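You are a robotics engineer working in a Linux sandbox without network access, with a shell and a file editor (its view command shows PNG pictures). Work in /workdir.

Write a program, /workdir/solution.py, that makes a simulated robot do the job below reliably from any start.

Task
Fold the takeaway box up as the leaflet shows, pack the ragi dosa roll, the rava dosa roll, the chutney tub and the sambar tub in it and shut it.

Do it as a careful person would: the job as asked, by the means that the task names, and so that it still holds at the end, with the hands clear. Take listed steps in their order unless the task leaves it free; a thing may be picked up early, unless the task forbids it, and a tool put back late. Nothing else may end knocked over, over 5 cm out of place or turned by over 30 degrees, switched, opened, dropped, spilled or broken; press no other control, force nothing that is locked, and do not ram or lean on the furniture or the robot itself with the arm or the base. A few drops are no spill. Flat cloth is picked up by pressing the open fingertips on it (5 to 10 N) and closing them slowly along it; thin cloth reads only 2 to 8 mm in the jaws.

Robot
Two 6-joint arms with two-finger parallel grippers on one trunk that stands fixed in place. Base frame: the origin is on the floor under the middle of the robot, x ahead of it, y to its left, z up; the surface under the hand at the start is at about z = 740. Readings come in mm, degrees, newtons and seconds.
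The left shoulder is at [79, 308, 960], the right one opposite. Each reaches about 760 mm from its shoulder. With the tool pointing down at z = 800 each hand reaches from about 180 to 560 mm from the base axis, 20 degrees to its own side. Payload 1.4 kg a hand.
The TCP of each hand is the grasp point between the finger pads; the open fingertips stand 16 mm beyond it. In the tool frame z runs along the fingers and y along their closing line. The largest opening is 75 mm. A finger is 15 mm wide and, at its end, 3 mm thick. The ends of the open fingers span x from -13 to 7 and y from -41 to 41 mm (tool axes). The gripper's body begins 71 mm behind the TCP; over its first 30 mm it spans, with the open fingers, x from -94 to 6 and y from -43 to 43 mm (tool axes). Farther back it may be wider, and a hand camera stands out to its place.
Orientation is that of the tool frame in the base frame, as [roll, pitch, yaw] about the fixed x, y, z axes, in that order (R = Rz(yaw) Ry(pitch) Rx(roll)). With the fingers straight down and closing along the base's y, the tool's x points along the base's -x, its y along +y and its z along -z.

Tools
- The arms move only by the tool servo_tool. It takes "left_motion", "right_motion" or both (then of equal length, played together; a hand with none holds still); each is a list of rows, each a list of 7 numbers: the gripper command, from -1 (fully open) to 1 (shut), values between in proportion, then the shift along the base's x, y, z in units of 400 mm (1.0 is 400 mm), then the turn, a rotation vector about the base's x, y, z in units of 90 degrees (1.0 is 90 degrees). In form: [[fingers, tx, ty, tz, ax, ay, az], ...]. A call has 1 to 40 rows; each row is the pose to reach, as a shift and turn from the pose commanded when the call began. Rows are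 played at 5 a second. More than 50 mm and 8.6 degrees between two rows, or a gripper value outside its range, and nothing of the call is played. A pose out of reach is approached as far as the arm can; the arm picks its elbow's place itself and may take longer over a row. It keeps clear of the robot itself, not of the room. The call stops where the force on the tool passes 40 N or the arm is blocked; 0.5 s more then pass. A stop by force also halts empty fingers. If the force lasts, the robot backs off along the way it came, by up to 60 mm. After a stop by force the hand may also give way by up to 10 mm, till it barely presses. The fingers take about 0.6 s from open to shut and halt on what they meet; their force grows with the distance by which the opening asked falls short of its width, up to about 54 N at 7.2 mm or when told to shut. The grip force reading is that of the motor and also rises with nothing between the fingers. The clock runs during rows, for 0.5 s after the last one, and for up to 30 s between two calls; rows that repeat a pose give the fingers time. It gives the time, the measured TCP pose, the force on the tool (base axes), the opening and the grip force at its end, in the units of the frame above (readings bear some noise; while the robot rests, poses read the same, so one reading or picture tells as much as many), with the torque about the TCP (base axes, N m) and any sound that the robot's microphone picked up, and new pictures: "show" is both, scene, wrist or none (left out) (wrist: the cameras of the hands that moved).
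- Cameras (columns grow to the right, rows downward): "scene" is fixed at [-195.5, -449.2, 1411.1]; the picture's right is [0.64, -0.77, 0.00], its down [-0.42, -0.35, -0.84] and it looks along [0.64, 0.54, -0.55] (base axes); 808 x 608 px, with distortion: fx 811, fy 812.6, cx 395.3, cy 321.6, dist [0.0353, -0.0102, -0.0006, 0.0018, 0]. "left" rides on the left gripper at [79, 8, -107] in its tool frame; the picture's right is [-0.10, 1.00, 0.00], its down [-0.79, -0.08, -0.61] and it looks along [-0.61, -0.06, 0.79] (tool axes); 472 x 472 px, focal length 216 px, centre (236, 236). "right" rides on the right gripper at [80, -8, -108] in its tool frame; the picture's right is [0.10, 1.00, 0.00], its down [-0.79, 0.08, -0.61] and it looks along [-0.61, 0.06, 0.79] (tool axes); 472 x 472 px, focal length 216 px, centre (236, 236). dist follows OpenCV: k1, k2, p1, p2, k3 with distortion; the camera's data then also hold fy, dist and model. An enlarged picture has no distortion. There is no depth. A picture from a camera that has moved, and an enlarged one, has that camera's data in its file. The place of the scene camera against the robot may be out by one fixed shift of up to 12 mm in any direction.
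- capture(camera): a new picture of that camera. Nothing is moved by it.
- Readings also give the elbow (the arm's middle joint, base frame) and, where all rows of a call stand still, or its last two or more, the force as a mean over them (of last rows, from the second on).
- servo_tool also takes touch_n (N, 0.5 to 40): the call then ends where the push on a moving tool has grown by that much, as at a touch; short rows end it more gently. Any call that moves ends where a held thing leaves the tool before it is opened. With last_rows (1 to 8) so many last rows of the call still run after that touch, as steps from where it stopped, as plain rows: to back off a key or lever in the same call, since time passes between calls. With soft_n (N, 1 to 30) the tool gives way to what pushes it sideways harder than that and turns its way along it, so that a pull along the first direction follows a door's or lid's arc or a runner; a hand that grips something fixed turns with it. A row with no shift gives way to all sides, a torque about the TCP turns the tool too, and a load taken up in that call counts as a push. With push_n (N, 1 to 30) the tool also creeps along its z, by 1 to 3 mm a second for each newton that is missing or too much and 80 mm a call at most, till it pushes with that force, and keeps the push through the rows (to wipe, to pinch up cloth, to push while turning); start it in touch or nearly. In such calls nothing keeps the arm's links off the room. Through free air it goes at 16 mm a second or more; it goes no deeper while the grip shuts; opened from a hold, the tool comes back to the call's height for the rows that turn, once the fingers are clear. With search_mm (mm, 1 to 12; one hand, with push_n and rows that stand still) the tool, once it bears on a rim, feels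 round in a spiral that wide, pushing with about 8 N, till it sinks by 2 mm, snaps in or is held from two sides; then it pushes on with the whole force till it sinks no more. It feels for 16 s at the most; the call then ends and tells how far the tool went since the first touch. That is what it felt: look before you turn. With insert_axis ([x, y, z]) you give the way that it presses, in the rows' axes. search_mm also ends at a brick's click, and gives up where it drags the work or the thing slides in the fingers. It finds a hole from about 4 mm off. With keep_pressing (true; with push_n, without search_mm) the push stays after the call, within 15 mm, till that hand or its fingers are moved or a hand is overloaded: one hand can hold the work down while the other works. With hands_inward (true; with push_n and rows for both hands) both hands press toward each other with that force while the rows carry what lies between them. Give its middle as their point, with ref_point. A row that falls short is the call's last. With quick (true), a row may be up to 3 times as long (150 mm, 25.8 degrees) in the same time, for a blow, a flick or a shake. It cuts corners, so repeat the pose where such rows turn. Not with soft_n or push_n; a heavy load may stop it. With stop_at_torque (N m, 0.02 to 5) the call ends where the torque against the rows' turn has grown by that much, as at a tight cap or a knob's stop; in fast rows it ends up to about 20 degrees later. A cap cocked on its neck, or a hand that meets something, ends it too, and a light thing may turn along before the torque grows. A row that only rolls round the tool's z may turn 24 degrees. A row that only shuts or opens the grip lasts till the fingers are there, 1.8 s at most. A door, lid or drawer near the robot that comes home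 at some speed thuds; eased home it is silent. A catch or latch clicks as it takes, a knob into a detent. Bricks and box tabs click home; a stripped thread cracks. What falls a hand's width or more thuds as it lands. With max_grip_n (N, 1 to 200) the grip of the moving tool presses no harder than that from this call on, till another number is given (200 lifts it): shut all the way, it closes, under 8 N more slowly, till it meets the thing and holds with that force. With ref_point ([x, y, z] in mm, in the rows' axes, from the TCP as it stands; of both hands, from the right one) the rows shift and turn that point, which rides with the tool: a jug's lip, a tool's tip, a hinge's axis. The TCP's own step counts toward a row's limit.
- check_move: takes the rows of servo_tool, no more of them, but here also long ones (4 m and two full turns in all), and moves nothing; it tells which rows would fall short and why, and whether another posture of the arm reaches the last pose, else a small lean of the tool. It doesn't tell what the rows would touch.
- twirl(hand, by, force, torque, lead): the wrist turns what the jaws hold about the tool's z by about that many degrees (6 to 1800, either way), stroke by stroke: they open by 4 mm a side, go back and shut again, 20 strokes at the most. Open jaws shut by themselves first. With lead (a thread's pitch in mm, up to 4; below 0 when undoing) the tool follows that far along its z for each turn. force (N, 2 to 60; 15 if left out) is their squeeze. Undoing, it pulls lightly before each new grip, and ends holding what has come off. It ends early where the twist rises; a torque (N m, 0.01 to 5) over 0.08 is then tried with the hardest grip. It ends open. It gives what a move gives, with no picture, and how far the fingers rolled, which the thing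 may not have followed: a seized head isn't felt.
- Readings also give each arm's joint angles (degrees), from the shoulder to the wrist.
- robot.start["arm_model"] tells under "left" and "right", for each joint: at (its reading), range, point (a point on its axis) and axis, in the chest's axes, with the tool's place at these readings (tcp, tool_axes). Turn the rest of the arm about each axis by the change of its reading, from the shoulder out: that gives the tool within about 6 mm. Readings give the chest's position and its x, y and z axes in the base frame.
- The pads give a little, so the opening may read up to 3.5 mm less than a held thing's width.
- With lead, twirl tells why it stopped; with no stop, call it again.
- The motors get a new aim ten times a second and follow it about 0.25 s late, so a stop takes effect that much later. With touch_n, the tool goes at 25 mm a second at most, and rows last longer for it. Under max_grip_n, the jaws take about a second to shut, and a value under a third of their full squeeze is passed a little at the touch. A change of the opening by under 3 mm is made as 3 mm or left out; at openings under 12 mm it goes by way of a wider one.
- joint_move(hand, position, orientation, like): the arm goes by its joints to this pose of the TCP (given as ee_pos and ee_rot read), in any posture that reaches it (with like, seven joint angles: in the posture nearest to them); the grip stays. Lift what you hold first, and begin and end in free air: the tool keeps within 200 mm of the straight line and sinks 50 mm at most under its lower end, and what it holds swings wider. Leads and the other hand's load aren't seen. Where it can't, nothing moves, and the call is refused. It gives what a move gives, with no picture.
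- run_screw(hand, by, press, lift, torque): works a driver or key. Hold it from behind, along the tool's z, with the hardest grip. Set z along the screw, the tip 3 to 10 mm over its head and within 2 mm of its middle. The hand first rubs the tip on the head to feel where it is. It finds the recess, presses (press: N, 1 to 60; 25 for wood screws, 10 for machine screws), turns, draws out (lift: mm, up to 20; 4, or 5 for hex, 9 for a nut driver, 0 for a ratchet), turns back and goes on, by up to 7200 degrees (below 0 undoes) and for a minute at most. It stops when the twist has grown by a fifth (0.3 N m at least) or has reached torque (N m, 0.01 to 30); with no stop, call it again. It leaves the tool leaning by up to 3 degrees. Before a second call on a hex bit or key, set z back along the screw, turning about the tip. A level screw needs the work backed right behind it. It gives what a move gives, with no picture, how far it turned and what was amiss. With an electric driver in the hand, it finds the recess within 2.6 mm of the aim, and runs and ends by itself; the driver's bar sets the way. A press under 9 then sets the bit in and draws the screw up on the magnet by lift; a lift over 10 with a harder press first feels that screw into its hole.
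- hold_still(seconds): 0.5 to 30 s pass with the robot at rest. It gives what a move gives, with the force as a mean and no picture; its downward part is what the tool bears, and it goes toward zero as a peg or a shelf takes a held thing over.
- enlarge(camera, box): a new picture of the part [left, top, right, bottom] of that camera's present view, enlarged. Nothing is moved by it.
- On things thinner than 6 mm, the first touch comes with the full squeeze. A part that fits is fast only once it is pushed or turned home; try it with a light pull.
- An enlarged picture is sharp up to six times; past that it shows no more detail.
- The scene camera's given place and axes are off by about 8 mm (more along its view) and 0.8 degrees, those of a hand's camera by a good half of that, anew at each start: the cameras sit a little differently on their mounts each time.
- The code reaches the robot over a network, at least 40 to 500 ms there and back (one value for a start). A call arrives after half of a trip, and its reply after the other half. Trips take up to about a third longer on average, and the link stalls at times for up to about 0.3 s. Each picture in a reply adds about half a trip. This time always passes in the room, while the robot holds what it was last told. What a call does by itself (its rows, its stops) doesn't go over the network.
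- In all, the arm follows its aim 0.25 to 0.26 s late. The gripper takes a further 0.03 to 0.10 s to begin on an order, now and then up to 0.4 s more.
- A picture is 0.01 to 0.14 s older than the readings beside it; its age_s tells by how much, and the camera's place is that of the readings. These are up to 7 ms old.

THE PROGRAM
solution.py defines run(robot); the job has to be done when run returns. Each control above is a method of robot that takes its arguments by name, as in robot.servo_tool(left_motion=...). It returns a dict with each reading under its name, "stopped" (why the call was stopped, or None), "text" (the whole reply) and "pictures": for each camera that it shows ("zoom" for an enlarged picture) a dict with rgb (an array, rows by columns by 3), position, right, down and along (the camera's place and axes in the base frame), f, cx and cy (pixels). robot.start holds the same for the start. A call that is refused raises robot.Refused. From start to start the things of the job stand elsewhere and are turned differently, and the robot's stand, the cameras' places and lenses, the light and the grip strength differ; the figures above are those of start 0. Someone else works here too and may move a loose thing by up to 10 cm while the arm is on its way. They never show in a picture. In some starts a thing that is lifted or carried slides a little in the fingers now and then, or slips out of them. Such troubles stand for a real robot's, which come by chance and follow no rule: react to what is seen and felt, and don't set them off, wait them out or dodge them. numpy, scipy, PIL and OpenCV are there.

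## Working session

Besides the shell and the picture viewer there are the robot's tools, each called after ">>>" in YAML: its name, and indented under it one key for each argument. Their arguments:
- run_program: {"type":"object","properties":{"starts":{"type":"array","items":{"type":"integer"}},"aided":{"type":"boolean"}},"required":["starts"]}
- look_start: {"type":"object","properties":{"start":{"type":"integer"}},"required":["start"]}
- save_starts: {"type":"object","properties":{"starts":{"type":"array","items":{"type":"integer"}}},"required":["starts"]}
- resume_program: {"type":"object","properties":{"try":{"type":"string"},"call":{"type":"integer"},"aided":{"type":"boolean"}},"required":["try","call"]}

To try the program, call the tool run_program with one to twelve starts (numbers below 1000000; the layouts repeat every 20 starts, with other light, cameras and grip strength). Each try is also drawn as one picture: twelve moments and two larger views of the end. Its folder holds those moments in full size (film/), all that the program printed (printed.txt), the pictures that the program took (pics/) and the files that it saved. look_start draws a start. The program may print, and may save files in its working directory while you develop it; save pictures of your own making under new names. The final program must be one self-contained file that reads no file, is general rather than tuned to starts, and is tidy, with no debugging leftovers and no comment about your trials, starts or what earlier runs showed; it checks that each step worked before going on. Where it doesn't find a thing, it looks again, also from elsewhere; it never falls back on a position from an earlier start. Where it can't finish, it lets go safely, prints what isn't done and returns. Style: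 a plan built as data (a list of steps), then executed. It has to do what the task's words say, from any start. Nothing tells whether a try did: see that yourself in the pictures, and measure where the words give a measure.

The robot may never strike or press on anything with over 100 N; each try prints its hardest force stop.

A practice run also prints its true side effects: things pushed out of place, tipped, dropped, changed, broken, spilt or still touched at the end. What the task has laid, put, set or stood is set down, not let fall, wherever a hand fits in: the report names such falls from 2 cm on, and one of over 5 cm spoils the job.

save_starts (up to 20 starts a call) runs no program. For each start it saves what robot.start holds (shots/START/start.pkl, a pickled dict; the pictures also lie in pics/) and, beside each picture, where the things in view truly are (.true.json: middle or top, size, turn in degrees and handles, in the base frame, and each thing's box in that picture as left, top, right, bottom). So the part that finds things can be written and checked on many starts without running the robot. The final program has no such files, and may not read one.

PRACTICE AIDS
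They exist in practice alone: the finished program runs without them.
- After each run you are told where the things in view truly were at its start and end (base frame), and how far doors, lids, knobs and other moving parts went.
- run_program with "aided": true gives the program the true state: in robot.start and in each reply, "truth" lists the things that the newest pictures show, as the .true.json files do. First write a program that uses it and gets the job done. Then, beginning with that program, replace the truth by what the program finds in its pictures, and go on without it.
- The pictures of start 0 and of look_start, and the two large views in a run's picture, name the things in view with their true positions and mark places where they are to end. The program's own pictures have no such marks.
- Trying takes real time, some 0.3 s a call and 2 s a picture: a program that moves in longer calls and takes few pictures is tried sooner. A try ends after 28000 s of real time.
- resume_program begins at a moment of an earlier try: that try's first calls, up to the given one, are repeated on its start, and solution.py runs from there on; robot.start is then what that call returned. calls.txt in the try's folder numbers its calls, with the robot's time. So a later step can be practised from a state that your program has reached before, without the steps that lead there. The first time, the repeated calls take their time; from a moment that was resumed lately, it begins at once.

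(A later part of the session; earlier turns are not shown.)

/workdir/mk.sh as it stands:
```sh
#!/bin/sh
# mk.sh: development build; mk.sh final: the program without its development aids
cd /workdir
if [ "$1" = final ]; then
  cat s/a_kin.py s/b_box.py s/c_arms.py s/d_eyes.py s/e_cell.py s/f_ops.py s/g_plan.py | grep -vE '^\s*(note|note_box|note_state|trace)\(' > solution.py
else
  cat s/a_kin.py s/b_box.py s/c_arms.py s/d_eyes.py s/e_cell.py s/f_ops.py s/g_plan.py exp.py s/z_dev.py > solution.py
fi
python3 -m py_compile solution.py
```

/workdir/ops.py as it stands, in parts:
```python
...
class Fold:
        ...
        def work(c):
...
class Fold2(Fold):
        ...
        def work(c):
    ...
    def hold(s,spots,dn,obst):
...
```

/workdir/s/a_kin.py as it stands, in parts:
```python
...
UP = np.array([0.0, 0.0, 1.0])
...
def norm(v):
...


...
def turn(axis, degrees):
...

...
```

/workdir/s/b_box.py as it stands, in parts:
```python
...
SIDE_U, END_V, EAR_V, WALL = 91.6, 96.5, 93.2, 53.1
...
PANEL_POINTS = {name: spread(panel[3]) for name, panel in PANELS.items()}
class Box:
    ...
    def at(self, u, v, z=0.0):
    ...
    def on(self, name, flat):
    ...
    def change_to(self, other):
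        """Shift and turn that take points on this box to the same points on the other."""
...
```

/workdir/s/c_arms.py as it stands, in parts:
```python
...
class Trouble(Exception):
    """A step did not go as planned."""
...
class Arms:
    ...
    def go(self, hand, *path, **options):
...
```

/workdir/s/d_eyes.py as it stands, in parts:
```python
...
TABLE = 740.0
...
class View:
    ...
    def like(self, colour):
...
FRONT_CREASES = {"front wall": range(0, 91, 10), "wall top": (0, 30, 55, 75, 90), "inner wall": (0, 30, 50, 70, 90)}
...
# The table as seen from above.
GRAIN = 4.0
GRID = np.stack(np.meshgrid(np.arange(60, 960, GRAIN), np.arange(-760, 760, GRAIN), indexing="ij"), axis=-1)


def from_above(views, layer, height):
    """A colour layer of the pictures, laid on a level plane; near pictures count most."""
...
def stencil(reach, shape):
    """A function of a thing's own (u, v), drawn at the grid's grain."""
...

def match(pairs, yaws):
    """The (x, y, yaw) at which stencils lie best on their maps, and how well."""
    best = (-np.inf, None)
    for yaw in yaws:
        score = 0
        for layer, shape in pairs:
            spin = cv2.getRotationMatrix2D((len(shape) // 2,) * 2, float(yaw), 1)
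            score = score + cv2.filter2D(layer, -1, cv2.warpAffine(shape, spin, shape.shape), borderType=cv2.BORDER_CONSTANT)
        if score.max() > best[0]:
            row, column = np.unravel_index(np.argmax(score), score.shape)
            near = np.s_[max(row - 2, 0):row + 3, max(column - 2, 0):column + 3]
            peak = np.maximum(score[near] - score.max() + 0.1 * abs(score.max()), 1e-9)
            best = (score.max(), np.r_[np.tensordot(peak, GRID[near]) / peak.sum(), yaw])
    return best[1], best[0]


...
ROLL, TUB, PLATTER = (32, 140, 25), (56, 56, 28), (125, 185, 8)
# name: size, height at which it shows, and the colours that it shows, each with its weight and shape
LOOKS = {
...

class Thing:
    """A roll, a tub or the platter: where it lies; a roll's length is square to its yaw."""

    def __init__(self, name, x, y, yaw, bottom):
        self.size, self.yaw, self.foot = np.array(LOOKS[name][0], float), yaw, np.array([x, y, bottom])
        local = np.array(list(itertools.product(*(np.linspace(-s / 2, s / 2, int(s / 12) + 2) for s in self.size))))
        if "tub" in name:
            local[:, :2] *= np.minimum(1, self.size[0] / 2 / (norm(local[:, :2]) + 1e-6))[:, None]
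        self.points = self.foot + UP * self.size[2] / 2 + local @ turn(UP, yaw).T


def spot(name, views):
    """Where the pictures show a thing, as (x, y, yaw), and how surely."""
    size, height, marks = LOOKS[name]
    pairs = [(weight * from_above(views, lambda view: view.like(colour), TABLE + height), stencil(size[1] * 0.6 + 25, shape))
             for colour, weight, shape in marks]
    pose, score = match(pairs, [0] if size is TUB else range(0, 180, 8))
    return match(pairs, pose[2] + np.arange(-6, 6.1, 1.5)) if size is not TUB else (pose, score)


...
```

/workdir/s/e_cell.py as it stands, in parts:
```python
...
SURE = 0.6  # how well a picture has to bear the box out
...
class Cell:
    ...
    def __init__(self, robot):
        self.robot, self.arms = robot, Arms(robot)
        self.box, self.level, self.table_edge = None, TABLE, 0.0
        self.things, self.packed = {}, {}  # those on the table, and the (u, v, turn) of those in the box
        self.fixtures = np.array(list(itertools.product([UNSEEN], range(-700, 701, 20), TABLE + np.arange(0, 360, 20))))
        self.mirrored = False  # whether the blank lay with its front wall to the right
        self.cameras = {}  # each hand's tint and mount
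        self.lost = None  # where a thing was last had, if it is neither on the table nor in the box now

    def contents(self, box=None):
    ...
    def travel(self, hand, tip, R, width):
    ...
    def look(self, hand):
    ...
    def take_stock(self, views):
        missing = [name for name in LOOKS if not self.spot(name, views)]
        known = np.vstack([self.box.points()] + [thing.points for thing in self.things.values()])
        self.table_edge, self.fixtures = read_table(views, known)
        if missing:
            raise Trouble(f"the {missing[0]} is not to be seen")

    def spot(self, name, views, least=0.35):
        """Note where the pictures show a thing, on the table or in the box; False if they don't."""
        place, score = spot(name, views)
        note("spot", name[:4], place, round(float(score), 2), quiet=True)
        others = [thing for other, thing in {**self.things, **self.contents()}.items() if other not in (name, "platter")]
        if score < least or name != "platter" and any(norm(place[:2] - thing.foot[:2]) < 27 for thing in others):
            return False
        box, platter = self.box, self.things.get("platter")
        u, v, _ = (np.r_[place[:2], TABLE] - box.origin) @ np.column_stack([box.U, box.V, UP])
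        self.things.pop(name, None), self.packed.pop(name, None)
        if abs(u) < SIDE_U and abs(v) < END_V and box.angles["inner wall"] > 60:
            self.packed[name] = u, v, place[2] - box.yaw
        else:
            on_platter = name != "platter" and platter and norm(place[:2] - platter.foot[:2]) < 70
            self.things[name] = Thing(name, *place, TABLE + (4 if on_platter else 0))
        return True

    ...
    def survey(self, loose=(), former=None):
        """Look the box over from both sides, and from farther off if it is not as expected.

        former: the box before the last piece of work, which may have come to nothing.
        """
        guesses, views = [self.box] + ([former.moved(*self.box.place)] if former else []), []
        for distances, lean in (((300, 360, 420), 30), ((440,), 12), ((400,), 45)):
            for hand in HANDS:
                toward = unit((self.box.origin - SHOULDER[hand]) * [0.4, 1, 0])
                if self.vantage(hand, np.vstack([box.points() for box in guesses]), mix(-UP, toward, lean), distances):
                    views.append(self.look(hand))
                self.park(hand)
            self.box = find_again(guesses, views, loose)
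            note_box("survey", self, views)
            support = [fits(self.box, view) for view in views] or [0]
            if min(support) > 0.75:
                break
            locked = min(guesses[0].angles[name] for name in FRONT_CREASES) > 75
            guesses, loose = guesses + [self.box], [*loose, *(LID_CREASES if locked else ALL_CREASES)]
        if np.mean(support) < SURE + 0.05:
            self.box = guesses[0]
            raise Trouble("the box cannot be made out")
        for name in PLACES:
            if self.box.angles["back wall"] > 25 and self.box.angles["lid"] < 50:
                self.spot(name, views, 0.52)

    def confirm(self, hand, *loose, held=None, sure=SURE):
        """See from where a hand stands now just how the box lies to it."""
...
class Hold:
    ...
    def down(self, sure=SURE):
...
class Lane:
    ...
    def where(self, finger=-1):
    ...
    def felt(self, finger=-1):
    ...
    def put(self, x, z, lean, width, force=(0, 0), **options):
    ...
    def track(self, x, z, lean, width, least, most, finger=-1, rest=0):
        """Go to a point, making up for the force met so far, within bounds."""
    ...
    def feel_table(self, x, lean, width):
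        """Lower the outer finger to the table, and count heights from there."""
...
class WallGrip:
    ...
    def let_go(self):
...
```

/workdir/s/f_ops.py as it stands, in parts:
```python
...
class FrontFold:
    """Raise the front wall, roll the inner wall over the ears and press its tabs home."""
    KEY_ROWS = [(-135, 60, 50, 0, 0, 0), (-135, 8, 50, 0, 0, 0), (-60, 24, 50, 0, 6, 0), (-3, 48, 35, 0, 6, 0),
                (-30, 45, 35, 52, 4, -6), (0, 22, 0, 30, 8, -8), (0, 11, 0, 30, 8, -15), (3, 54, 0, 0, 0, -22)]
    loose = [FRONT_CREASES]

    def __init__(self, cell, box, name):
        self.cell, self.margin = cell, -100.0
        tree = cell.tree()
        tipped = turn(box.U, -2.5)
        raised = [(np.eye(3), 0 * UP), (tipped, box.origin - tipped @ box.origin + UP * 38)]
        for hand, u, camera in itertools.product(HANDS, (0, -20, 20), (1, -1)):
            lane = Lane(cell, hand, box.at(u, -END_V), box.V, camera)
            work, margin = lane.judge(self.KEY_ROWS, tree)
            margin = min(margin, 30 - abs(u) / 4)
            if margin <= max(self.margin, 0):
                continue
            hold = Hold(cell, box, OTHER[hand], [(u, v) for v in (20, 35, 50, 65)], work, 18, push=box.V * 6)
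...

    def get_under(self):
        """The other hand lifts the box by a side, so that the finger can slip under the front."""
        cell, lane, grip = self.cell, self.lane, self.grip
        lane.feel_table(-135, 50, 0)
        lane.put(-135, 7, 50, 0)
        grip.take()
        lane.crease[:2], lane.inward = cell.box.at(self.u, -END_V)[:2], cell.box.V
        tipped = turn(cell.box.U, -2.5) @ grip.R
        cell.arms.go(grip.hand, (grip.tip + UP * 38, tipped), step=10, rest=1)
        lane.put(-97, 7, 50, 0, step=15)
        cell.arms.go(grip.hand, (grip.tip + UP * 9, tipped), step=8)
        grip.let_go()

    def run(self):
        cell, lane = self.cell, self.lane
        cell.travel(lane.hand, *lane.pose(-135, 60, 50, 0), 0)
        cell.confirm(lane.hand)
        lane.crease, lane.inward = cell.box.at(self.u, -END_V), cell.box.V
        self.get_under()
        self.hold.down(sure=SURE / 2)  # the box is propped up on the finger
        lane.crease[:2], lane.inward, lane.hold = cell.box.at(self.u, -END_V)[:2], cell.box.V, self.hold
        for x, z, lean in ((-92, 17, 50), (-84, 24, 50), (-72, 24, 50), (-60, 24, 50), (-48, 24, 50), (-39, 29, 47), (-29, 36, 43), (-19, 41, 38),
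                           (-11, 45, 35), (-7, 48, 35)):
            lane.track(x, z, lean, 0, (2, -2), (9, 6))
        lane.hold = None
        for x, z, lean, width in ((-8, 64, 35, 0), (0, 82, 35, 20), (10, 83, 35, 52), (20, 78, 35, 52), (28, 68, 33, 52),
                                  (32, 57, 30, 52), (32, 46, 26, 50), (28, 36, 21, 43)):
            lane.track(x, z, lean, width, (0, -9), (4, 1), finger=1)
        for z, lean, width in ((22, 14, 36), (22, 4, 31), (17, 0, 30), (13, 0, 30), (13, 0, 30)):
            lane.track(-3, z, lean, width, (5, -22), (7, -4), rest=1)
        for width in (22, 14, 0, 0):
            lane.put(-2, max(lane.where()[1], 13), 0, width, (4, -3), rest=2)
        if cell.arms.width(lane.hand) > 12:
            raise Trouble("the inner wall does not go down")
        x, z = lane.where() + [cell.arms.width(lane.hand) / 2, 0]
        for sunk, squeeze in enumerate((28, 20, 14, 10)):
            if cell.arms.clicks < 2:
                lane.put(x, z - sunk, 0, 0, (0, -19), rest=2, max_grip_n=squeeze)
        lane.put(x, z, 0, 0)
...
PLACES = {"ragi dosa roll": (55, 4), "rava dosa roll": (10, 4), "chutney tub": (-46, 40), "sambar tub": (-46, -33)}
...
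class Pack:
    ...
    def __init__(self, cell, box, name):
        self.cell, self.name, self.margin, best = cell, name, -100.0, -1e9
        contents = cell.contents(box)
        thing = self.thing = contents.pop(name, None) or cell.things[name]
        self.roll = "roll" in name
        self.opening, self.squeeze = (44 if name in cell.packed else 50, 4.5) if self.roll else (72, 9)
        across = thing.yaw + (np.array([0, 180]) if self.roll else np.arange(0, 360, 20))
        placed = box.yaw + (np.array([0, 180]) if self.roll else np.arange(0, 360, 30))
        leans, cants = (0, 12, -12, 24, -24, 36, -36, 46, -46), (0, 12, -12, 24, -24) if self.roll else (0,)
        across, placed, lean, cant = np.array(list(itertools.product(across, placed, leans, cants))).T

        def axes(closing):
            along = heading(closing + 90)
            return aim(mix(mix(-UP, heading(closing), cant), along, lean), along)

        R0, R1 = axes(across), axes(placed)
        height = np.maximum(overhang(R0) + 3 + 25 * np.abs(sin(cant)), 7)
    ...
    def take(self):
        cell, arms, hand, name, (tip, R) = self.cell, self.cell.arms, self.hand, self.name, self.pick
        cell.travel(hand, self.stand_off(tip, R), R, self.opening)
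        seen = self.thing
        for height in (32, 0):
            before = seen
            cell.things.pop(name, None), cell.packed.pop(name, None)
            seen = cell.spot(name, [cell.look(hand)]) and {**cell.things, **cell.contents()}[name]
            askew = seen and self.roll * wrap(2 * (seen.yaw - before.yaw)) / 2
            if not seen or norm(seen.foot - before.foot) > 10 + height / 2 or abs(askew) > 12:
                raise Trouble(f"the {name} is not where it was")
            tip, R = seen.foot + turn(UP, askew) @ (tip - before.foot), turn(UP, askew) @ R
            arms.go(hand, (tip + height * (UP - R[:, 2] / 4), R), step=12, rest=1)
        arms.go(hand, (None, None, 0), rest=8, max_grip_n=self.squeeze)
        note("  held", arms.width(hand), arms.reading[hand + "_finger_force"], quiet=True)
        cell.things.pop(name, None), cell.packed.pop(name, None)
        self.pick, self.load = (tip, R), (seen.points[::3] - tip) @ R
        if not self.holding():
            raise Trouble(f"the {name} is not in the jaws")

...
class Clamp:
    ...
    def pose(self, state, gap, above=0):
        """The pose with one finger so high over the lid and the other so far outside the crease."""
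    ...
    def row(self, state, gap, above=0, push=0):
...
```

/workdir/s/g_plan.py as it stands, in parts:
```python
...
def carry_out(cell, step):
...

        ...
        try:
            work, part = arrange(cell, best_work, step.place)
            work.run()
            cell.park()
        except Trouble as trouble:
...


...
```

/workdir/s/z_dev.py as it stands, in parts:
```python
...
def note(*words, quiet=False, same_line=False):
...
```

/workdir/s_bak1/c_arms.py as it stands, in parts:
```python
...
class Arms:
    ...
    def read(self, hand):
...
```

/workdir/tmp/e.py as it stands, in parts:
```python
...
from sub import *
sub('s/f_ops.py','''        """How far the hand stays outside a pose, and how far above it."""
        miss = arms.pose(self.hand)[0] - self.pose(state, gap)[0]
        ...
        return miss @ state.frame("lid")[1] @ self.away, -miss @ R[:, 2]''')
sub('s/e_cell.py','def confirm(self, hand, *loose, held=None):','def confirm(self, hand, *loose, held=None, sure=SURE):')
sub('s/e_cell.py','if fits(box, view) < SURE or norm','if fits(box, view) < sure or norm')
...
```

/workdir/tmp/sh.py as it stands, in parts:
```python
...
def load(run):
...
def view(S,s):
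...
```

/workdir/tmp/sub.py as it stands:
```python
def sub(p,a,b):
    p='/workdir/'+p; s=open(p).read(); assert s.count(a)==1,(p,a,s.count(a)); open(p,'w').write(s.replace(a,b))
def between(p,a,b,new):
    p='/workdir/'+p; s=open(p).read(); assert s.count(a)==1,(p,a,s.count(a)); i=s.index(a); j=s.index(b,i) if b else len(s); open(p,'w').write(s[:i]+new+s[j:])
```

```bash
cd /workdir; awk '/arrange front wall/{p=1} /arrange back wall/{p=0} p' runs/074_start21/detail.txt | cut -c1-170 | head -42; echo; awk '/arrange front wall/{p=1} /arrange back wall/{p=0} p' runs/074_start22/detail.txt | cut -c1-170 | head -32
```

```text
[306 t=678] arrange front wall [413.3   4.9 190. ] 29 None
[308 t=682] confirm [411.   3. 190.] [-10.1  -7.2   0.1] [0.77] [ 0.2 -0.2  0.   0.2  0.2  0.9] iw=5(-0) rs=93 rfe=90 rbe=88 ls=91 lfe=92(88) lbe=85
[309 t=684]    lane -139,19 F4,-2 lfe=88 ls=90 rfe=90 rs=90
[310 t=685]    lane -138,5 F3,-1 lfe=88 ls=90 rfe=90 rs=90
[311 t=686]    lane -137,3 F4,-3 lfe=88 ls=90 rfe=90 rs=90
[312 t=687]    lane -137,2 F6,-6 lfe=88 ls=90 rfe=90 rs=90
[313 t=688]    lane -136,7 F0,-0 lfe=88 ls=90 rfe=90 rs=90
[315 t=692] confirm [413.  11. 190.] [-8.4  1.5  0.1] [0.76] [-0.5  0.3 -0.1 -0.2 -0.8 -4. ] iw=5(-0) rs=93 rfe=90 rbe=88(92) ls=91 lfe=92(88) lbe=85
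[319 t=698]    lane -99,8 F3,-2 lbe=83 lfe=88 ls=90 rbe=92 rfe=90 rs=83
[324 t=707] confirm [418.  11. 188.] [-4.1  0.8 -1.5] [0.67] [-0.6  0.2  0.1 -0.5  0.1 -4.8] iw=5(1) rs=92(89) rfe=90 rbe=88(92) ls=91 lfe=92(88) lbe=85
[328 t=714]    lane -98,12 F8,-3 fw=7 iw=3 lbe=83 lfe=88 ls=90 rbe=92 rfe=90 rs=89 wt=4
[329 t=715]    lane -93,16 F13,-2 fw=2 iw=10 lbe=83 lfe=88 ls=90 rbe=92 rfe=90 rs=89 wt=10
[330 t=716]    lane -85,15 F18,-4 iw=13 lbe=83 lfe=88 ls=90 rbe=92 rfe=90 rs=89 wt=12
[331 t=718]    lane -77,12 F20,-4 iw=12 lbe=83 lfe=88 ls=90 rbe=92 rfe=90 rs=89 wt=11
[332 t=719]    lane -71,8 F23,-5 iw=10 lbe=83 lfe=88 ls=90 rbe=92 rfe=90 rs=89 wt=9
[333 t=720]    lane -69,6 F22,-1 iw=10 lbe=83 lfe=88 ls=90 rbe=92 rfe=90 rs=89 wt=8
[334 t=721]    lane -63,15 F25,-4 iw=16 lbe=83 lfe=88 ls=90 rbe=92 rfe=90 rs=89 wt=14
[335 t=722]    lane -25,38 F12,-3 fw=13 iw=56 lbe=83 lfe=88 ls=90 rbe=92 rfe=90 rs=89 wt=16
[336 t=723]    lane -4,45 F3,2 fw=17 iw=89 lbe=83 lfe=88 ls=90 rbe=92 rfe=90 rs=89 wt=16
[337 t=724]    lane -7,47 F2,3 fw=18 iw=86 lbe=83 lfe=88 ls=90 rbe=92 rfe=90 rs=89 wt=14
[338 t=726]    lane -8,62 F1,3 fw=12 iw=84 lbe=83 lfe=88 ls=90 rbe=92 rfe=90 rs=89 wt=12
[339 t=727]    lane 0,81 F-1,2 fw=5 iw=45 lbe=83 lfe=88 ls=90 rbe=92 rfe=90 rs=89 wt=3
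[340 t=728]    lane 10,84 F0,0 fw=5 iw=45 lbe=83 lfe=88 ls=90 rbe=92 rfe=90 rs=89 wt=3
[341 t=729]    lane 18,79 F3,-2 fw=4 iw=45 lbe=83 lfe=88 ls=90 rbe=92 rfe=90 rs=89 wt=3
[342 t=730]    lane 28,68 F3,-2 fw=4 iw=45 lbe=83 lfe=88 ls=90 rbe=92 rfe=90 rs=89 wt=3
[343 t=731]    lane 31,57 F3,-3 fw=4 iw=45 lbe=83 lfe=88 ls=90 rbe=92 rfe=90 rs=89 wt=3
[344 t=732]    lane 32,44 F1,-1 fw=4 iw=45 lbe=83 lfe=88 ls=90 rbe=92 rfe=90 rs=89 wt=3
[345 t=734]    lane 28,36 F1,-2 fw=4 iw=45 lbe=83 lfe=88 ls=90 rbe=92 rfe=90 rs=89 wt=3
[346 t=735]    lane 9,22 F0,-0 fw=4 iw=45 lbe=83 lfe=96 ls=90 rbe=92 rfe=90 rs=89 wt=3
[347 t=737]    lane 14,20 F0,-0 fw=4 iw=45 lbe=83 lfe=100 ls=90 rbe=92 rfe=90 rs=89 wt=3
[348 t=738]    lane 14,14 F0,1 fw=4 iw=45 lbe=83 lfe=112 ls=92 rbe=92 rfe=90 rs=89 wt=3
[349 t=739]    lane 15,10 F-0,0 fw=4 iw=45 lbe=83 lfe=116 ls=92 rbe=92 rfe=90 rs=89 wt=3
[350 t=740]    lane 15,10 F-0,0 fw=4 iw=45 lbe=83 lfe=116 ls=92 rbe=92 rfe=90 rs=89 wt=3
[351 t=742]    lane 12,8 F-0,3 fw=4 iw=45 lbe=83 lfe=100 ls=91 rbe=92 rfe=90 rs=89 wt=3
[352 t=743]    lane 12,8 F-0,4 fw=4 iw=45 lbe=83 lfe=88 ls=90 rbe=92 rfe=90 rs=89 wt=3
[353 t=744]    lane 11,9 F0,3 fw=4 iw=45 lbe=83 lfe=88 ls=90 rbe=92 rfe=90 rs=89 wt=3
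[354 t=746]    lane 10,9 F0,3 fw=4 iw=45 lbe=83 lfe=88 ls=90 rbe=92 rfe=90 rs=89 wt=3
[355 t=747]    lane 9,3 F-0,-13 iw=45 lbe=83 lfe=88 ls=90 rbe=92 rfe=90 rs=89 wt=3
[356 t=749]    lane 9,3 F-0,-14 iw=45 lbe=83 lfe=88 ls=90 rbe=92 rfe=90 rs=89 wt=3
[357 t=750]    lane 9,3 F-0,-15 iw=45 lbe=83 lfe=88 ls=90 rbe=92 rfe=90 rs=89 wt=3
[358 t=751]    lane 9,3 F0,-16 iw=45 lbe=83 lfe=88 ls=90 rbe=92 rfe=90 rs=89 wt=3
[359 t=753]    lane 8,7 F0,3 fw=2 iw=45 lbe=83 lfe=88 ls=90 rbe=92 rfe=90 rs=89 wt=3

[292 t=570] arrange front wall [390.   -1.5 180. ] 18 [390. -20. 170.]
[294 t=574] confirm [389.  -2. 180.] [ 9.7 -8.6 -1. ] [0.82] [ 0.  -0.2 -0.   0.1  0.   1.3] rs=90 rfe=92 rbe=90 ls=92 llw=-4 lfe=83(86) lbe=90
[302 t=588] confirm [394. -20. 171.] [  8.1 -10.6  -0.7] [0.83] [ 0.7 -0.3 -0.1 -0.4 -0.   0.6] rs=90 rfe=92 rbe=90 ls=92 llw=-4 lfe=83(86) lbe=90
[303 t=590]    lane -133,19 F-2,2 lfe=86 ls=90 rfe=90
[304 t=591]    lane -134,6 F-1,1 lfe=86 ls=90 rfe=90
[305 t=592]    lane -135,3 F0,-0 lfe=86 ls=90 rfe=90
[306 t=593]    lane -135,2 F2,-2 lfe=86 ls=90 rfe=90
[307 t=594]    lane -135,6 F-0,0 lfe=86 ls=90 rfe=90
[309 t=597] confirm [393. -18. 171.] [ 6.7 -9.5 -0.6] [0.74] [ 0.   0.1 -0.   0.1 -0.1 -1.4] rs=90 rfe=92 rbe=90 ls=92 llw=-4 lfe=83(86) lbe=90
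[313 t=603]    lane -98,4 F-1,1 lbe=88 lfe=86 ls=90 rbe=89 rfe=90 rs=83
[318 t=612] confirm [396. -20. 170.] [11.8 -7.8 -1.5] [0.73] [-0.6  0.4  0.  -0.3  0.1 -4.9] rs=90 rfe=92 rbe=90 ls=92 llw=-4 lfe=83(86) lbe=90
[322 t=619]    lane -93,18 F3,0 fw=10 iw=8 lbe=88 lfe=86 ls=90 rbe=89 rfe=90 rs=89 wt=8
[323 t=620]    lane -85,24 F4,-0 fw=11 iw=12 lbe=88 lfe=86 ls=90 rbe=89 rfe=90 rs=89 wt=13
[324 t=621]    lane -69,25 F3,-0 fw=12 iw=15 lbe=88 lfe=86 ls=90 rbe=89 rfe=90 rs=89 wt=24
[325 t=622]    lane -61,22 F3,1 fw=15 iw=16 lbe=88 lfe=86 ls=90 rbe=89 rfe=90 rs=89 wt=25
[326 t=623]    lane -55,22 F7,-1 fw=19 iw=14 lbe=88 lfe=86 ls=90 rbe=89 rfe=90 rs=89 wt=25
[327 t=624]    lane -42,25 F8,-0 fw=33 iw=10 lbe=88 lfe=86 ls=90 rbe=89 rfe=90 rs=89 wt=20
[328 t=625]    lane -21,38 F3,2 fw=61 iw=6 lbe=88 lfe=88 ls=89 rbe=89 rfe=90 rs=89 wt=11
[329 t=626]    lane -19,39 F1,4 fw=64 iw=6 lbe=88 lfe=88 ls=89 rbe=89 rfe=90 rs=89 wt=11
[330 t=627]    lane -10,46 F2,4 fw=78 iw=6 lbe=88 lfe=89 ls=89 rbe=89 rfe=90 rs=89 wt=11
[331 t=628]    lane -7,47 F1,4 fw=82 iw=6 lbe=88 lfe=89 ls=89 rbe=89 rfe=90 rs=89 wt=11
[332 t=629]    lane -9,60 F0,4 fw=80 iw=6 lbe=88 lfe=89 ls=89 rbe=89 rfe=90 rs=89 wt=11
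[333 t=630]    lane -2,79 F-0,3 fw=85 iw=6 lbe=88 lfe=89 ls=89 rbe=89 rfe=90 rs=89 wt=12
[334 t=631]    lane 8,83 F1,-0 fw=90 iw=8 lbe=88 lfe=90 ls=89 rbe=89 rfe=90 rs=89 wt=14
[335 t=632]    lane 19,77 F2,-0 fw=90 iw=15 lbe=88 lfe=90 ls=89 rbe=89 rfe=90 rs=89 wt=27
[336 t=633]    lane 26,70 F5,-3 fw=90 iw=17 lbe=88 lfe=90 ls=89 rbe=89 rfe=90 rs=89 wt=47
[337 t=634]    lane 36,59 F2,-3 fw=90 iw=15 lbe=88 lfe=90 ls=89 rbe=89 rfe=90 rs=89 wt=73
[338 t=635]    lane 38,48 F-0,-2 fw=90 iw=15 lbe=88 lfe=90 ls=89 rbe=89 rfe=90 rs=89 wt=90
[339 t=636]    lane 35,42 F-2,-5 fw=90 iw=20 lbe=88 lfe=91 ls=90 rbe=89 rfe=91 rs=90 wt=98
[340 t=638]    lane 2,25 F4,-6 fw=90 iw=31 lbe=88 lfe=90 ls=90 rbe=89 rfe=90 rs=90 wt=98
[342 t=641]    lane 2,22 F4,-6 fw=90 iw=48 lbe=88 lfe=90 ls=90 rbe=89 rfe=90 rs=90 wt=98
[343 t=642]    lane 1,17 F4,-6 fw=90 iw=54 lbe=88 lfe=90 ls=90 rbe=89 rfe=90 rs=90 wt=98
```

```bash
cd /workdir; python3 - <<'E'
import sys; sys.path.insert(0,'tmp')
from sub import *
p='s/f_ops.py'
sub(p,'''    loose = [FRONT_CREASES]

    def __init__(self, cell, box, name):
        self.cell, self.margin = cell, -100.0
        tree = cell.tree()
        tipped''','''    RAISING = [(-92, 17, 50), (-84, 24, 50), (-72, 24, 50), (-60, 24, 50), (-48, 24, 50), (-39, 29, 47), (-29, 36, 43),
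               (-19, 41, 38), (-11, 45, 35), (-7, 48, 35)]
    ROLLING = [(-8, 64, 35, 0), (0, 82, 35, 20), (10, 83, 35, 52), (20, 78, 35, 52), (28, 68, 33, 52), (32, 57, 30, 52),
               (32, 46, 26, 50), (28, 36, 21, 43)]
    loose = [FRONT_CREASES]

    def __init__(self, cell, box, name):
        self.cell, self.margin = cell, -100.0
        tree = cell.tree()
        tipped''')
between(p,'''    def get_under(self):''','''        for z, lean, width in ((22, 14, 36)''','''    def get_under(self):
        """The other hand lifts the box by a side, so that the finger can slip under the front; tells how far it went."""
        cell, lane, grip = self.cell, self.lane, self.grip
        low = np.vstack([cell.box.on(name, PANEL_POINTS[name]) for name in ("base", *FRONT_CREASES)]) - lane.crease
        entry = min((low[low[:, 2] < 16] @ lane.inward).min() + 14 + 4 * cell.retries, -30)
        lane.feel_table(-135, 50, 0)
        lane.put(-135, 7, 50, 0)
        grip.take()
        tipped = turn(cell.box.U, -2.5) @ grip.R
        cell.arms.go(grip.hand, (grip.tip + UP * 38, tipped), step=10, rest=1)
        lane.put(entry, 7, 50, 0, step=15)
        cell.arms.go(grip.hand, (grip.tip + UP * 9, tipped), step=8)
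        grip.let_go()
        before = cell.box
        self.hold.down(sure=SURE / 2)  # the box is propped up on the finger
        shift, spin = before.change_to(cell.box)
        lane.crease, lane.inward = spin @ lane.crease + shift, spin @ lane.inward
        return entry

    def raise_wall(self, entry):
        lane = self.lane
        lane.hold = self.hold
        for x, z, lean in [(entry + 5, 17, 50)] + [row for row in self.RAISING if row[0] > entry + 9]:
            lane.track(x, z, lean, 0, (2, -2), (9, 6))
            if lane.felt()[0] > 12.5:
                lane.put(*lane.where(), lean, 0)
                raise Trouble("the finger jams against the front")
        lane.hold = None

    def run(self):
        cell, lane = self.cell, self.lane
        cell.travel(lane.hand, *lane.pose(-135, 60, 50, 0), 0)
        cell.confirm(lane.hand)
        lane.crease, lane.inward = cell.box.at(self.u, -END_V), cell.box.V
        self.raise_wall(self.get_under())
        for x, z, lean, width in self.ROLLING:
            lane.track(x, z, lean, width, (0, -9), (4, 1), finger=1)
''')
sub(p,'RAISING = [(-92, 17, 50), (-84, 24, 50),','RAISING = [(-84, 24, 50),')
sub(p,'(0, 12, -12, 24, -24) if self.roll else (0,)','(0, 12, -12) if self.roll else (0,)')
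sub('s/e_cell.py','''        self.lost = None ''','''        self.retries = 0  # how often the present piece of work has been tried in vain
        self.lost = None ''')
sub('s/g_plan.py','''            work.run()
''','''            cell.retries = step.tries - tries[part]
            work.run()
''')
E
for r in runs/074*; do echo -n "$r "; awk '/arrange front wall/{p=1} /arrange back wall/{p=0} p' $r/detail.txt | grep " lane " | tail -n 36 | awk '{print $5}' | head -14 | tr '\n' ' '; echo; done; ls tmp/rolls_*
```

```text
runs/074_start21 F3,1 F2,2 F1,2 F-1,3 F-2,3 F-3,4 F-4,5 F-0,0 F-1,0 F0,-1 F-0,0 F0,-0 F0,-1 F-0,-1 
runs/074_start22 F-1,1 F0,-0 F-1,0 F-0,-0 F-1,1 F1,2 F-1,2 F-1,1 F-0,-1 F-0,-0 F1,-1 F0,-1 F2,-3 F1,-2 
runs/074_start23 F3,1 F5,-0 F5,0 F4,0 F3,2 F3,2 F3,2 F3,1 F2,2 F3,-2 F3,-3 F4,-6 F2,-5 F2,-8 
runs/074_start24 F4,0 F3,1 F5,-0 F4,-0 F3,1 F3,2 F3,2 F1,2 F1,1 F2,-2 F4,-4 F3,-5 F3,-5 F2,-6 
runs/074_start27 F4,0 F3,1 F3,2 F3,2 F1,4 F2,4 F2,4 F0,4 F-0,3 F2,-1 F3,-2 F4,-3 F3,-5 F1,-5 
runs/074_start29 F2,-1 F2,-2 F1,-1 F1,-1 F1,-1 F2,-2 F0,0 F0,-0 F1,-1 F2,-2 F2,-2 F2,-2 F3,-4 F2,-3 
runs/074_start31 F2,2 F3,1 F4,0 F4,1 F2,2 F2,2 F4,-0 F2,2 F0,2 F1,-0 F3,-3 F3,-3 F2,-5 F0,-3 
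runs/074_start33 F6,-1 F7,-1 F5,1 F4,0 F4,0 F3,2 F3,2 F2,1 F1,1 F3,-2 F3,-4 F3,-6 F1,-5 F1,-6 
runs/074_start34 F6,-1 F4,-0 F4,1 F3,2 F3,2 F2,1 F2,0 F3,-2 F5,-5 F3,-6 F1,-6 F-0,-5 F-0,-8 F4,-8 
runs/074_start36 F4,0 F4,1 F6,-0 F3,2 F2,3 F2,4 F2,3 F1,3 F1,2 F3,-1 F4,-3 F4,-3 F3,-4 F2,-5 
runs/074_start38 F4,-1 F4,-0 F5,-1 F4,-0 F4,1 F3,2 F3,3 F2,2 F1,2 F2,-1 F5,-5 F4,-6 F4,-7 F-0,-5 
runs/074_start39 F4,-0 F4,0 F3,1 F2,4 F3,3 F1,3 F0,3 F2,-1 F5,-4 F4,-5 F3,-5 F0,-5 F-0,-8 F3,-7 
tmp/rolls_074_start29.pkl
tmp/rolls_074_start31.pkl
```

```bash
cd /workdir; python3 - <<'E'
import sys; sys.path.insert(0,'tmp')
from sub import *
p='s/d_eyes.py'
sub(p,'''    """The (x, y, yaw) at which stencils lie best on their maps, and how well."""''','''    """The (x, y, yaw) at which all these stencils lie best on their maps, and how well."""''')
sub(p,'''        score = 0
        for layer, shape in pairs:
            spin = cv2.getRotationMatrix2D((len(shape) // 2,) * 2, float(yaw), 1)
            score = score + cv2.filter2D(layer, -1, cv2.warpAffine(shape, spin, shape.shape), borderType=cv2.BORDER_CONSTANT)
''','''        score = GRID[..., 0] < FARTHEST
        for layer, shape in pairs:
            shape = cv2.warpAffine(shape, cv2.getRotationMatrix2D((len(shape) // 2,) * 2, float(yaw), 1), shape.shape)
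            score = score * cv2.filter2D(layer, -1, shape, borderType=cv2.BORDER_CONSTANT).clip(0) ** (1 / len(pairs))
''')
sub(p,'''GRAIN = 4.0
''','''GRAIN = 4.0
FARTHEST = 760.0  # nothing of the job is sought beyond the arms' reach
''')
between(p,'# name: size, height at which it shows','class Thing','''# name: size, height at which it shows, and its marks, each as weights of colours and a shape
LOOKS = {
    "ragi dosa roll": (ROLL, 21, [({"green": 1}, band_shape), ({"brown": 1}, roll_shape)]),
    "rava dosa roll": (ROLL, 21, [({"green": 1}, band_shape), ({"golden": 1}, roll_shape)]),
    "chutney tub": (TUB, 28, [({"green": 1}, lid_shape)]),
    "sambar tub": (TUB, 28, [({"orange": 1}, lid_shape)]),
    "platter": (PLATTER, 6, [({"table": -0.7, "steel": 0.6}, platter_shape)]),
}


''')
sub(p,'''    pairs = [(weight * from_above(views, lambda view: view.like(colour), TABLE + height), stencil(size[1] * 0.6 + 25, shape))
             for colour, weight, shape in marks]
''','''    pairs = [(from_above(views, lambda view: sum(k * view.like(colour) for colour, k in weights.items()), TABLE + height),
              stencil(size[1] * 0.6 + 25, shape)) for weights, shape in marks]
''')
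E
./mk.sh; cat tmp/sh.py | head -30; cat > tmp/spots.py <<'E'
import sys; sys.path.insert(0,'/workdir/tmp')
from sh import *
import re
out=[]
for run in sys.argv[2:]:
    S=load(run); lines=open(f'runs/{run}/detail.txt').read().split('\n')
    seen=set(); packing=False
    for l in lines:
        packing|='arrange ragi' in l or 'arrange lid flap' in l
        m=re.match(r'\[(\d+) t=\d+\] spot (\w+)',l)
        if not m or (m[1],m[2]) in seen: continue
        seen.add((m[1],m[2])); n=int(m[1]); name=[k for k in LOOKS if k.startswith(m[2])][0]
        if n<60: sel=[s for s in S if s['n']<=n]; kind='explore'
        elif any(x.startswith(f'[{n} ') and '] survey' in x for x in lines): sel=[s for s in S if s['n']<=n][-2:]; kind='survey'
        else: sel=[s for s in S if s['n']<=n][-1:]; kind='single'
        if n>60 and not packing: continue
        T=sel[-1]['known'].get(name if name!='platter' else 'steel dosa platter')
        if not T: continue
        place,score=spot(name,[view(S,s) for s in sel])
        out.append((run[-2:],n,name,kind,float(score),float(norm(place[:2]-T['centre'][:2])),place,T['centre']))
pickle.dump(out,open(sys.argv[1],'wb'))
E
export OMP_NUM_THREADS=1; (python3 tmp/spots.py tmp/sp1.pkl 074_start2{2,3,4,7,9} &  python3 tmp/spots.py tmp/sp2.pkl 074_start3{1,3,4,6,8,9}; wait); python3 - <<'E'
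import pickle,numpy as np
np.set_printoptions(precision=2,suppress=True,linewidth=200)
o=pickle.load(open('tmp/sp1.pkl','rb'))+pickle.load(open('tmp/sp2.pkl','rb'))
for name in sorted({x[2] for x in o}):
  for kind in ('explore','survey','single'):
    t=[x[4] for x in o if x[2]==name and x[3]==kind and x[5]<30]; f=[x[4] for x in o if x[2]==name and x[3]==kind and x[5]>=30]
    print(name,kind,'true',len(t),np.sort(t)[:5],'false',len(f),np.sort(f)[::-1][:6])
E
```

```text
"""load the shots of a run: views(run, a, b)"""
import sys,pickle,os,time
os.chdir('/workdir')
src=open('/workdir/solution.py').read(); G={}; exec(src,G); globals().update({k:v for k,v in G.items() if not k.startswith('__')})
def load(run):
    import glob
    f=glob.glob(f'runs/{run}*/shots.pkl' if '_' not in run else f'runs/{run}/shots.pkl')[0]; S=pickle.load(open(f,'rb'))
    files=sorted(glob.glob(f[:-9]+'pics/*_left.png')+glob.glob(f[:-9]+'pics/*_right.png'),key=lambda p:int(os.path.basename(p).split('_')[0]))[-len(S):]
    class Lazy(dict):
        def __missing__(d,k): return cv2.imread(d['file'])[...,::-1]
    for s,p in zip(S,files):
        if 'rgb' not in s['args'][0]: s['args']=(Lazy(s['args'][0],file=p),*s['args'][1:])
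    return S
def view(S,s):
    last=next(x for x in S if x['lens'] and len(x['lens'])==2 and x['n']>=s['n']) if any(x['lens'] and x['n']>=s['n'] for x in S) else S[-1]
    z=s['zeros'] if np.any(s['zeros']['left']) else next(x for x in S if np.any(x['zeros']['left']))['zeros']
    for h in HANDS: ZEROS[h][:]=z[h]
    return View(*s['args'],*last['lens'][s['args'][1]])
def views(S,a,b):
    return [view(S,s) for s in S if a<=s['n']<=b]
def draw(s,v,box=None,scale=1.5):
    im=np.ascontiguousarray(s['args'][0]['rgb'][...,::-1]); im=cv2.resize(im,None,fx=scale,fy=scale)
    if box is not None:
        _,_,px,_,ol=v.edges(*box.frames())
        for p,o in zip(px,ol): cv2.circle(im,(p*scale).astype(int).tolist(),1,(0,255,0) if o else (255,128,0),-1)
    cv2.putText(im,str(s['n'])+s['args'][1][0],(4,16),0,0.55,(255,255,255),2)
    return im
def sheet(ims,cols,name='tmp/m.png'):
    while len(ims)%cols: ims.append(ims[0]*0)
    cv2.imwrite(name,np.vstack([np.hstack(ims[i:i+cols]) for i in range(0,len(ims),cols)]))
chutney tub explore true 21 [0.57 0.65 0.67 0.69 0.71] false 1 [0.51]
chutney tub survey true 46 [0.09 0.3  0.38 0.44 0.47] false 28 [0.47 0.47 0.43 0.42 0.42 0.41]
chutney tub single true 25 [0.42 0.8  0.81 0.81 0.82] false 7 [0.82 0.82 0.46 0.44 0.42 0.42]
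platter explore true 22 [0.73 0.79 0.82 0.84 0.86] false 0 []
platter survey true 0 [] false 0 []
platter single true 0 [] false 0 []
ragi dosa roll explore true 22 [0.65 0.66 0.67 0.68 0.69] false 0 []
ragi dosa roll survey true 70 [0.28 0.33 0.34 0.37 0.41] false 4 [0.3  0.09 0.08 0.06]
ragi dosa roll single true 22 [0.65 0.65 0.65 0.67 0.82] false 0 []
rava dosa roll explore true 22 [0.68 0.71 0.72 0.72 0.73] false 0 []
rava dosa roll survey true 59 [0.19 0.2  0.39 0.44 0.51] false 15 [0.41 0.38 0.27 0.27 0.24 0.21]
rava dosa roll single true 24 [0.78 0.79 0.8  0.8  0.8 ] false 6 [0.27 0.25 0.24 0.24 0.23 0.2 ]
sambar tub explore true 22 [0.39 0.45 0.45 0.48 0.49] false 0 []
sambar tub survey true 53 [0.19 0.28 0.29 0.3  0.31] false 21 [0.28 0.16 0.12 0.12 0.12 0.12]
sambar tub single true 21 [0.65 0.67 0.73 0.74 0.77] false 9 [0.87 0.86 0.86 0.86 0.19 0.14]
```

```bash
cd /workdir; python3 - <<'E'
import sys; sys.path.insert(0,'tmp')
from sub import *
p='s/d_eyes.py'
sub(p,'def match(pairs, yaws):','def match(pairs, yaws, taken=()):')
sub(p,'''    """The (x, y, yaw) at which all these stencils lie best on their maps, and how well."""
    best = (-np.inf, None)
''','''    """The (x, y, yaw), away from places that are taken, at which all these stencils lie best on their maps, and how well."""
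    best, allowed = (-np.inf, None), np.all([GRID[..., 0] < FARTHEST] + [norm(GRID - place) > 27 for place in taken], axis=0)
''')
sub(p,'score = GRID[..., 0] < FARTHEST\n','score = allowed\n')
sub(p,'({"orange": 1}, lid_shape)','({"orange": 1.3}, lid_shape)')
sub(p,'def spot(name, views):','def spot(name, views, taken):')
sub(p,'''    pose, score = match(pairs, [0] if size is TUB else range(0, 180, 8))
    return match(pairs, pose[2] + np.arange(-6, 6.1, 1.5)) if size is not TUB else (pose, score)
''','''    pose, score = match(pairs, [0] if size is TUB else range(0, 180, 8), taken)
    return (pose, score) if size is TUB else match(pairs, pose[2] + np.arange(-6, 6.1, 1.5), taken)
''')
p='s/e_cell.py'
between(p,'    def spot(self, name, views, least=0.35):','        box, platter = self.box','''    def spot(self, name, views, least=0.5):
        """Note where the pictures show a thing, on the table or in the box; False if they don't."""
        known = {**self.things, **self.contents()}
        place, score = spot(name, views, [known[other].foot[:2] for other in known if other != name and "platter" not in (name, other)])
        note("spot", name[:4], place, round(float(score), 2), quiet=True)
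        if score < least:
            return False
''')
sub(p,'self.spot(name, views, 0.52)','self.spot(name, views)')
sub('s/f_ops.py','cell.spot(name, [cell.look(hand)]) and','cell.spot(name, [cell.look(hand)], 0.4) and')
sub('tmp/spots.py','place,score=spot(name,[view(S,s) for s in sel])',"K=sel[-1]['known']; place,score=spot(name,[view(S,s) for s in sel],[np.array(K[o]['centre'][:2]) for o in PLACES if o!=name and o in K and name!='platter'])")
E
./mk.sh; export OMP_NUM_THREADS=1; (python3 tmp/spots.py tmp/sp1.pkl 074_start2{2,3,4,7,9} &  python3 tmp/spots.py tmp/sp2.pkl 074_start3{1,3,4,6,8,9}; wait); python3 - <<'E'
import pickle,numpy as np
np.set_printoptions(precision=2,suppress=True,linewidth=200)
o=pickle.load(open('tmp/sp1.pkl','rb'))+pickle.load(open('tmp/sp2.pkl','rb'))
for name in sorted({x[2] for x in o}):
  for kind in ('explore','survey','single'):
    t=[x[4] for x in o if x[2]==name and x[3]==kind and x[5]<30]; f=[x[4] for x in o if x[2]==name and x[3]==kind and x[5]>=30]
    print(name,kind,'true',len(t),np.sort(t)[:5],'false',len(f),np.sort(f)[::-1][:6])
for x in o:
    if x[5]>=30 and x[4]>0.44: print(x)
E
```

```text
chutney tub explore true 22 [0.46 0.57 0.65 0.67 0.69] false 0 []
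chutney tub survey true 52 [0.09 0.22 0.26 0.29 0.3 ] false 22 [0.38 0.35 0.35 0.33 0.3  0.29]
chutney tub single true 27 [0.36 0.42 0.42 0.8  0.81] false 5 [0.82 0.82 0.38 0.37 0.16]
platter explore true 22 [0.73 0.79 0.82 0.84 0.86] false 0 []
platter survey true 0 [] false 0 []
platter single true 0 [] false 0 []
ragi dosa roll explore true 22 [0.65 0.66 0.67 0.68 0.69] false 0 []
ragi dosa roll survey true 71 [0.28 0.28 0.33 0.34 0.37] false 3 [0.09 0.08 0.05]
ragi dosa roll single true 22 [0.65 0.65 0.65 0.67 0.82] false 0 []
rava dosa roll explore true 22 [0.68 0.71 0.72 0.72 0.73] false 0 []
rava dosa roll survey true 59 [0.19 0.2  0.39 0.44 0.51] false 15 [0.41 0.38 0.23 0.18 0.16 0.14]
rava dosa roll single true 24 [0.78 0.79 0.8  0.8  0.8 ] false 6 [0.19 0.18 0.14 0.14 0.11 0.1 ]
sambar tub explore true 22 [0.51 0.58 0.58 0.62 0.63] false 0 []
sambar tub survey true 53 [0.25 0.36 0.38 0.38 0.41] false 21 [0.36 0.2  0.16 0.16 0.15 0.15]
sambar tub single true 21 [0.84 0.87 0.95 0.96 1.  ] false 9 [1.13 1.12 1.12 1.12 0.25 0.18]
('38', 654, 'chutney tub', 'single', 0.8166949152946472, 31.25600120574281, array([359.39, 504.  ,   0.  ]), [389.0, 494.0, 754.0])
('38', 656, 'chutney tub', 'single', 0.8152801394462585, 32.05766567041512, array([358.64, 504.29,   0.  ]), [389.0, 494.0, 754.0])
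('39', 725, 'sambar tub', 'single', 1.122205138206482, 31.986882016467074, array([200.  , 505.88,   0.  ]), [231.0, 498.0, 754.0])
('39', 727, 'sambar tub', 'single', 1.1199495792388916, 32.58697069909362, array([199.38, 505.87,   0.  ]), [231.0, 498.0, 754.0])
('39', 776, 'sambar tub', 'single', 1.1259595155715942, 32.99632773291791, array([200.  , 510.05,   0.  ]), [232.0, 502.0, 754.0])
('39', 778, 'sambar tub', 'single', 1.1170017719268799, 33.6047497459256, array([199.38, 510.09,   0.  ]), [232.0, 502.0, 754.0])
```

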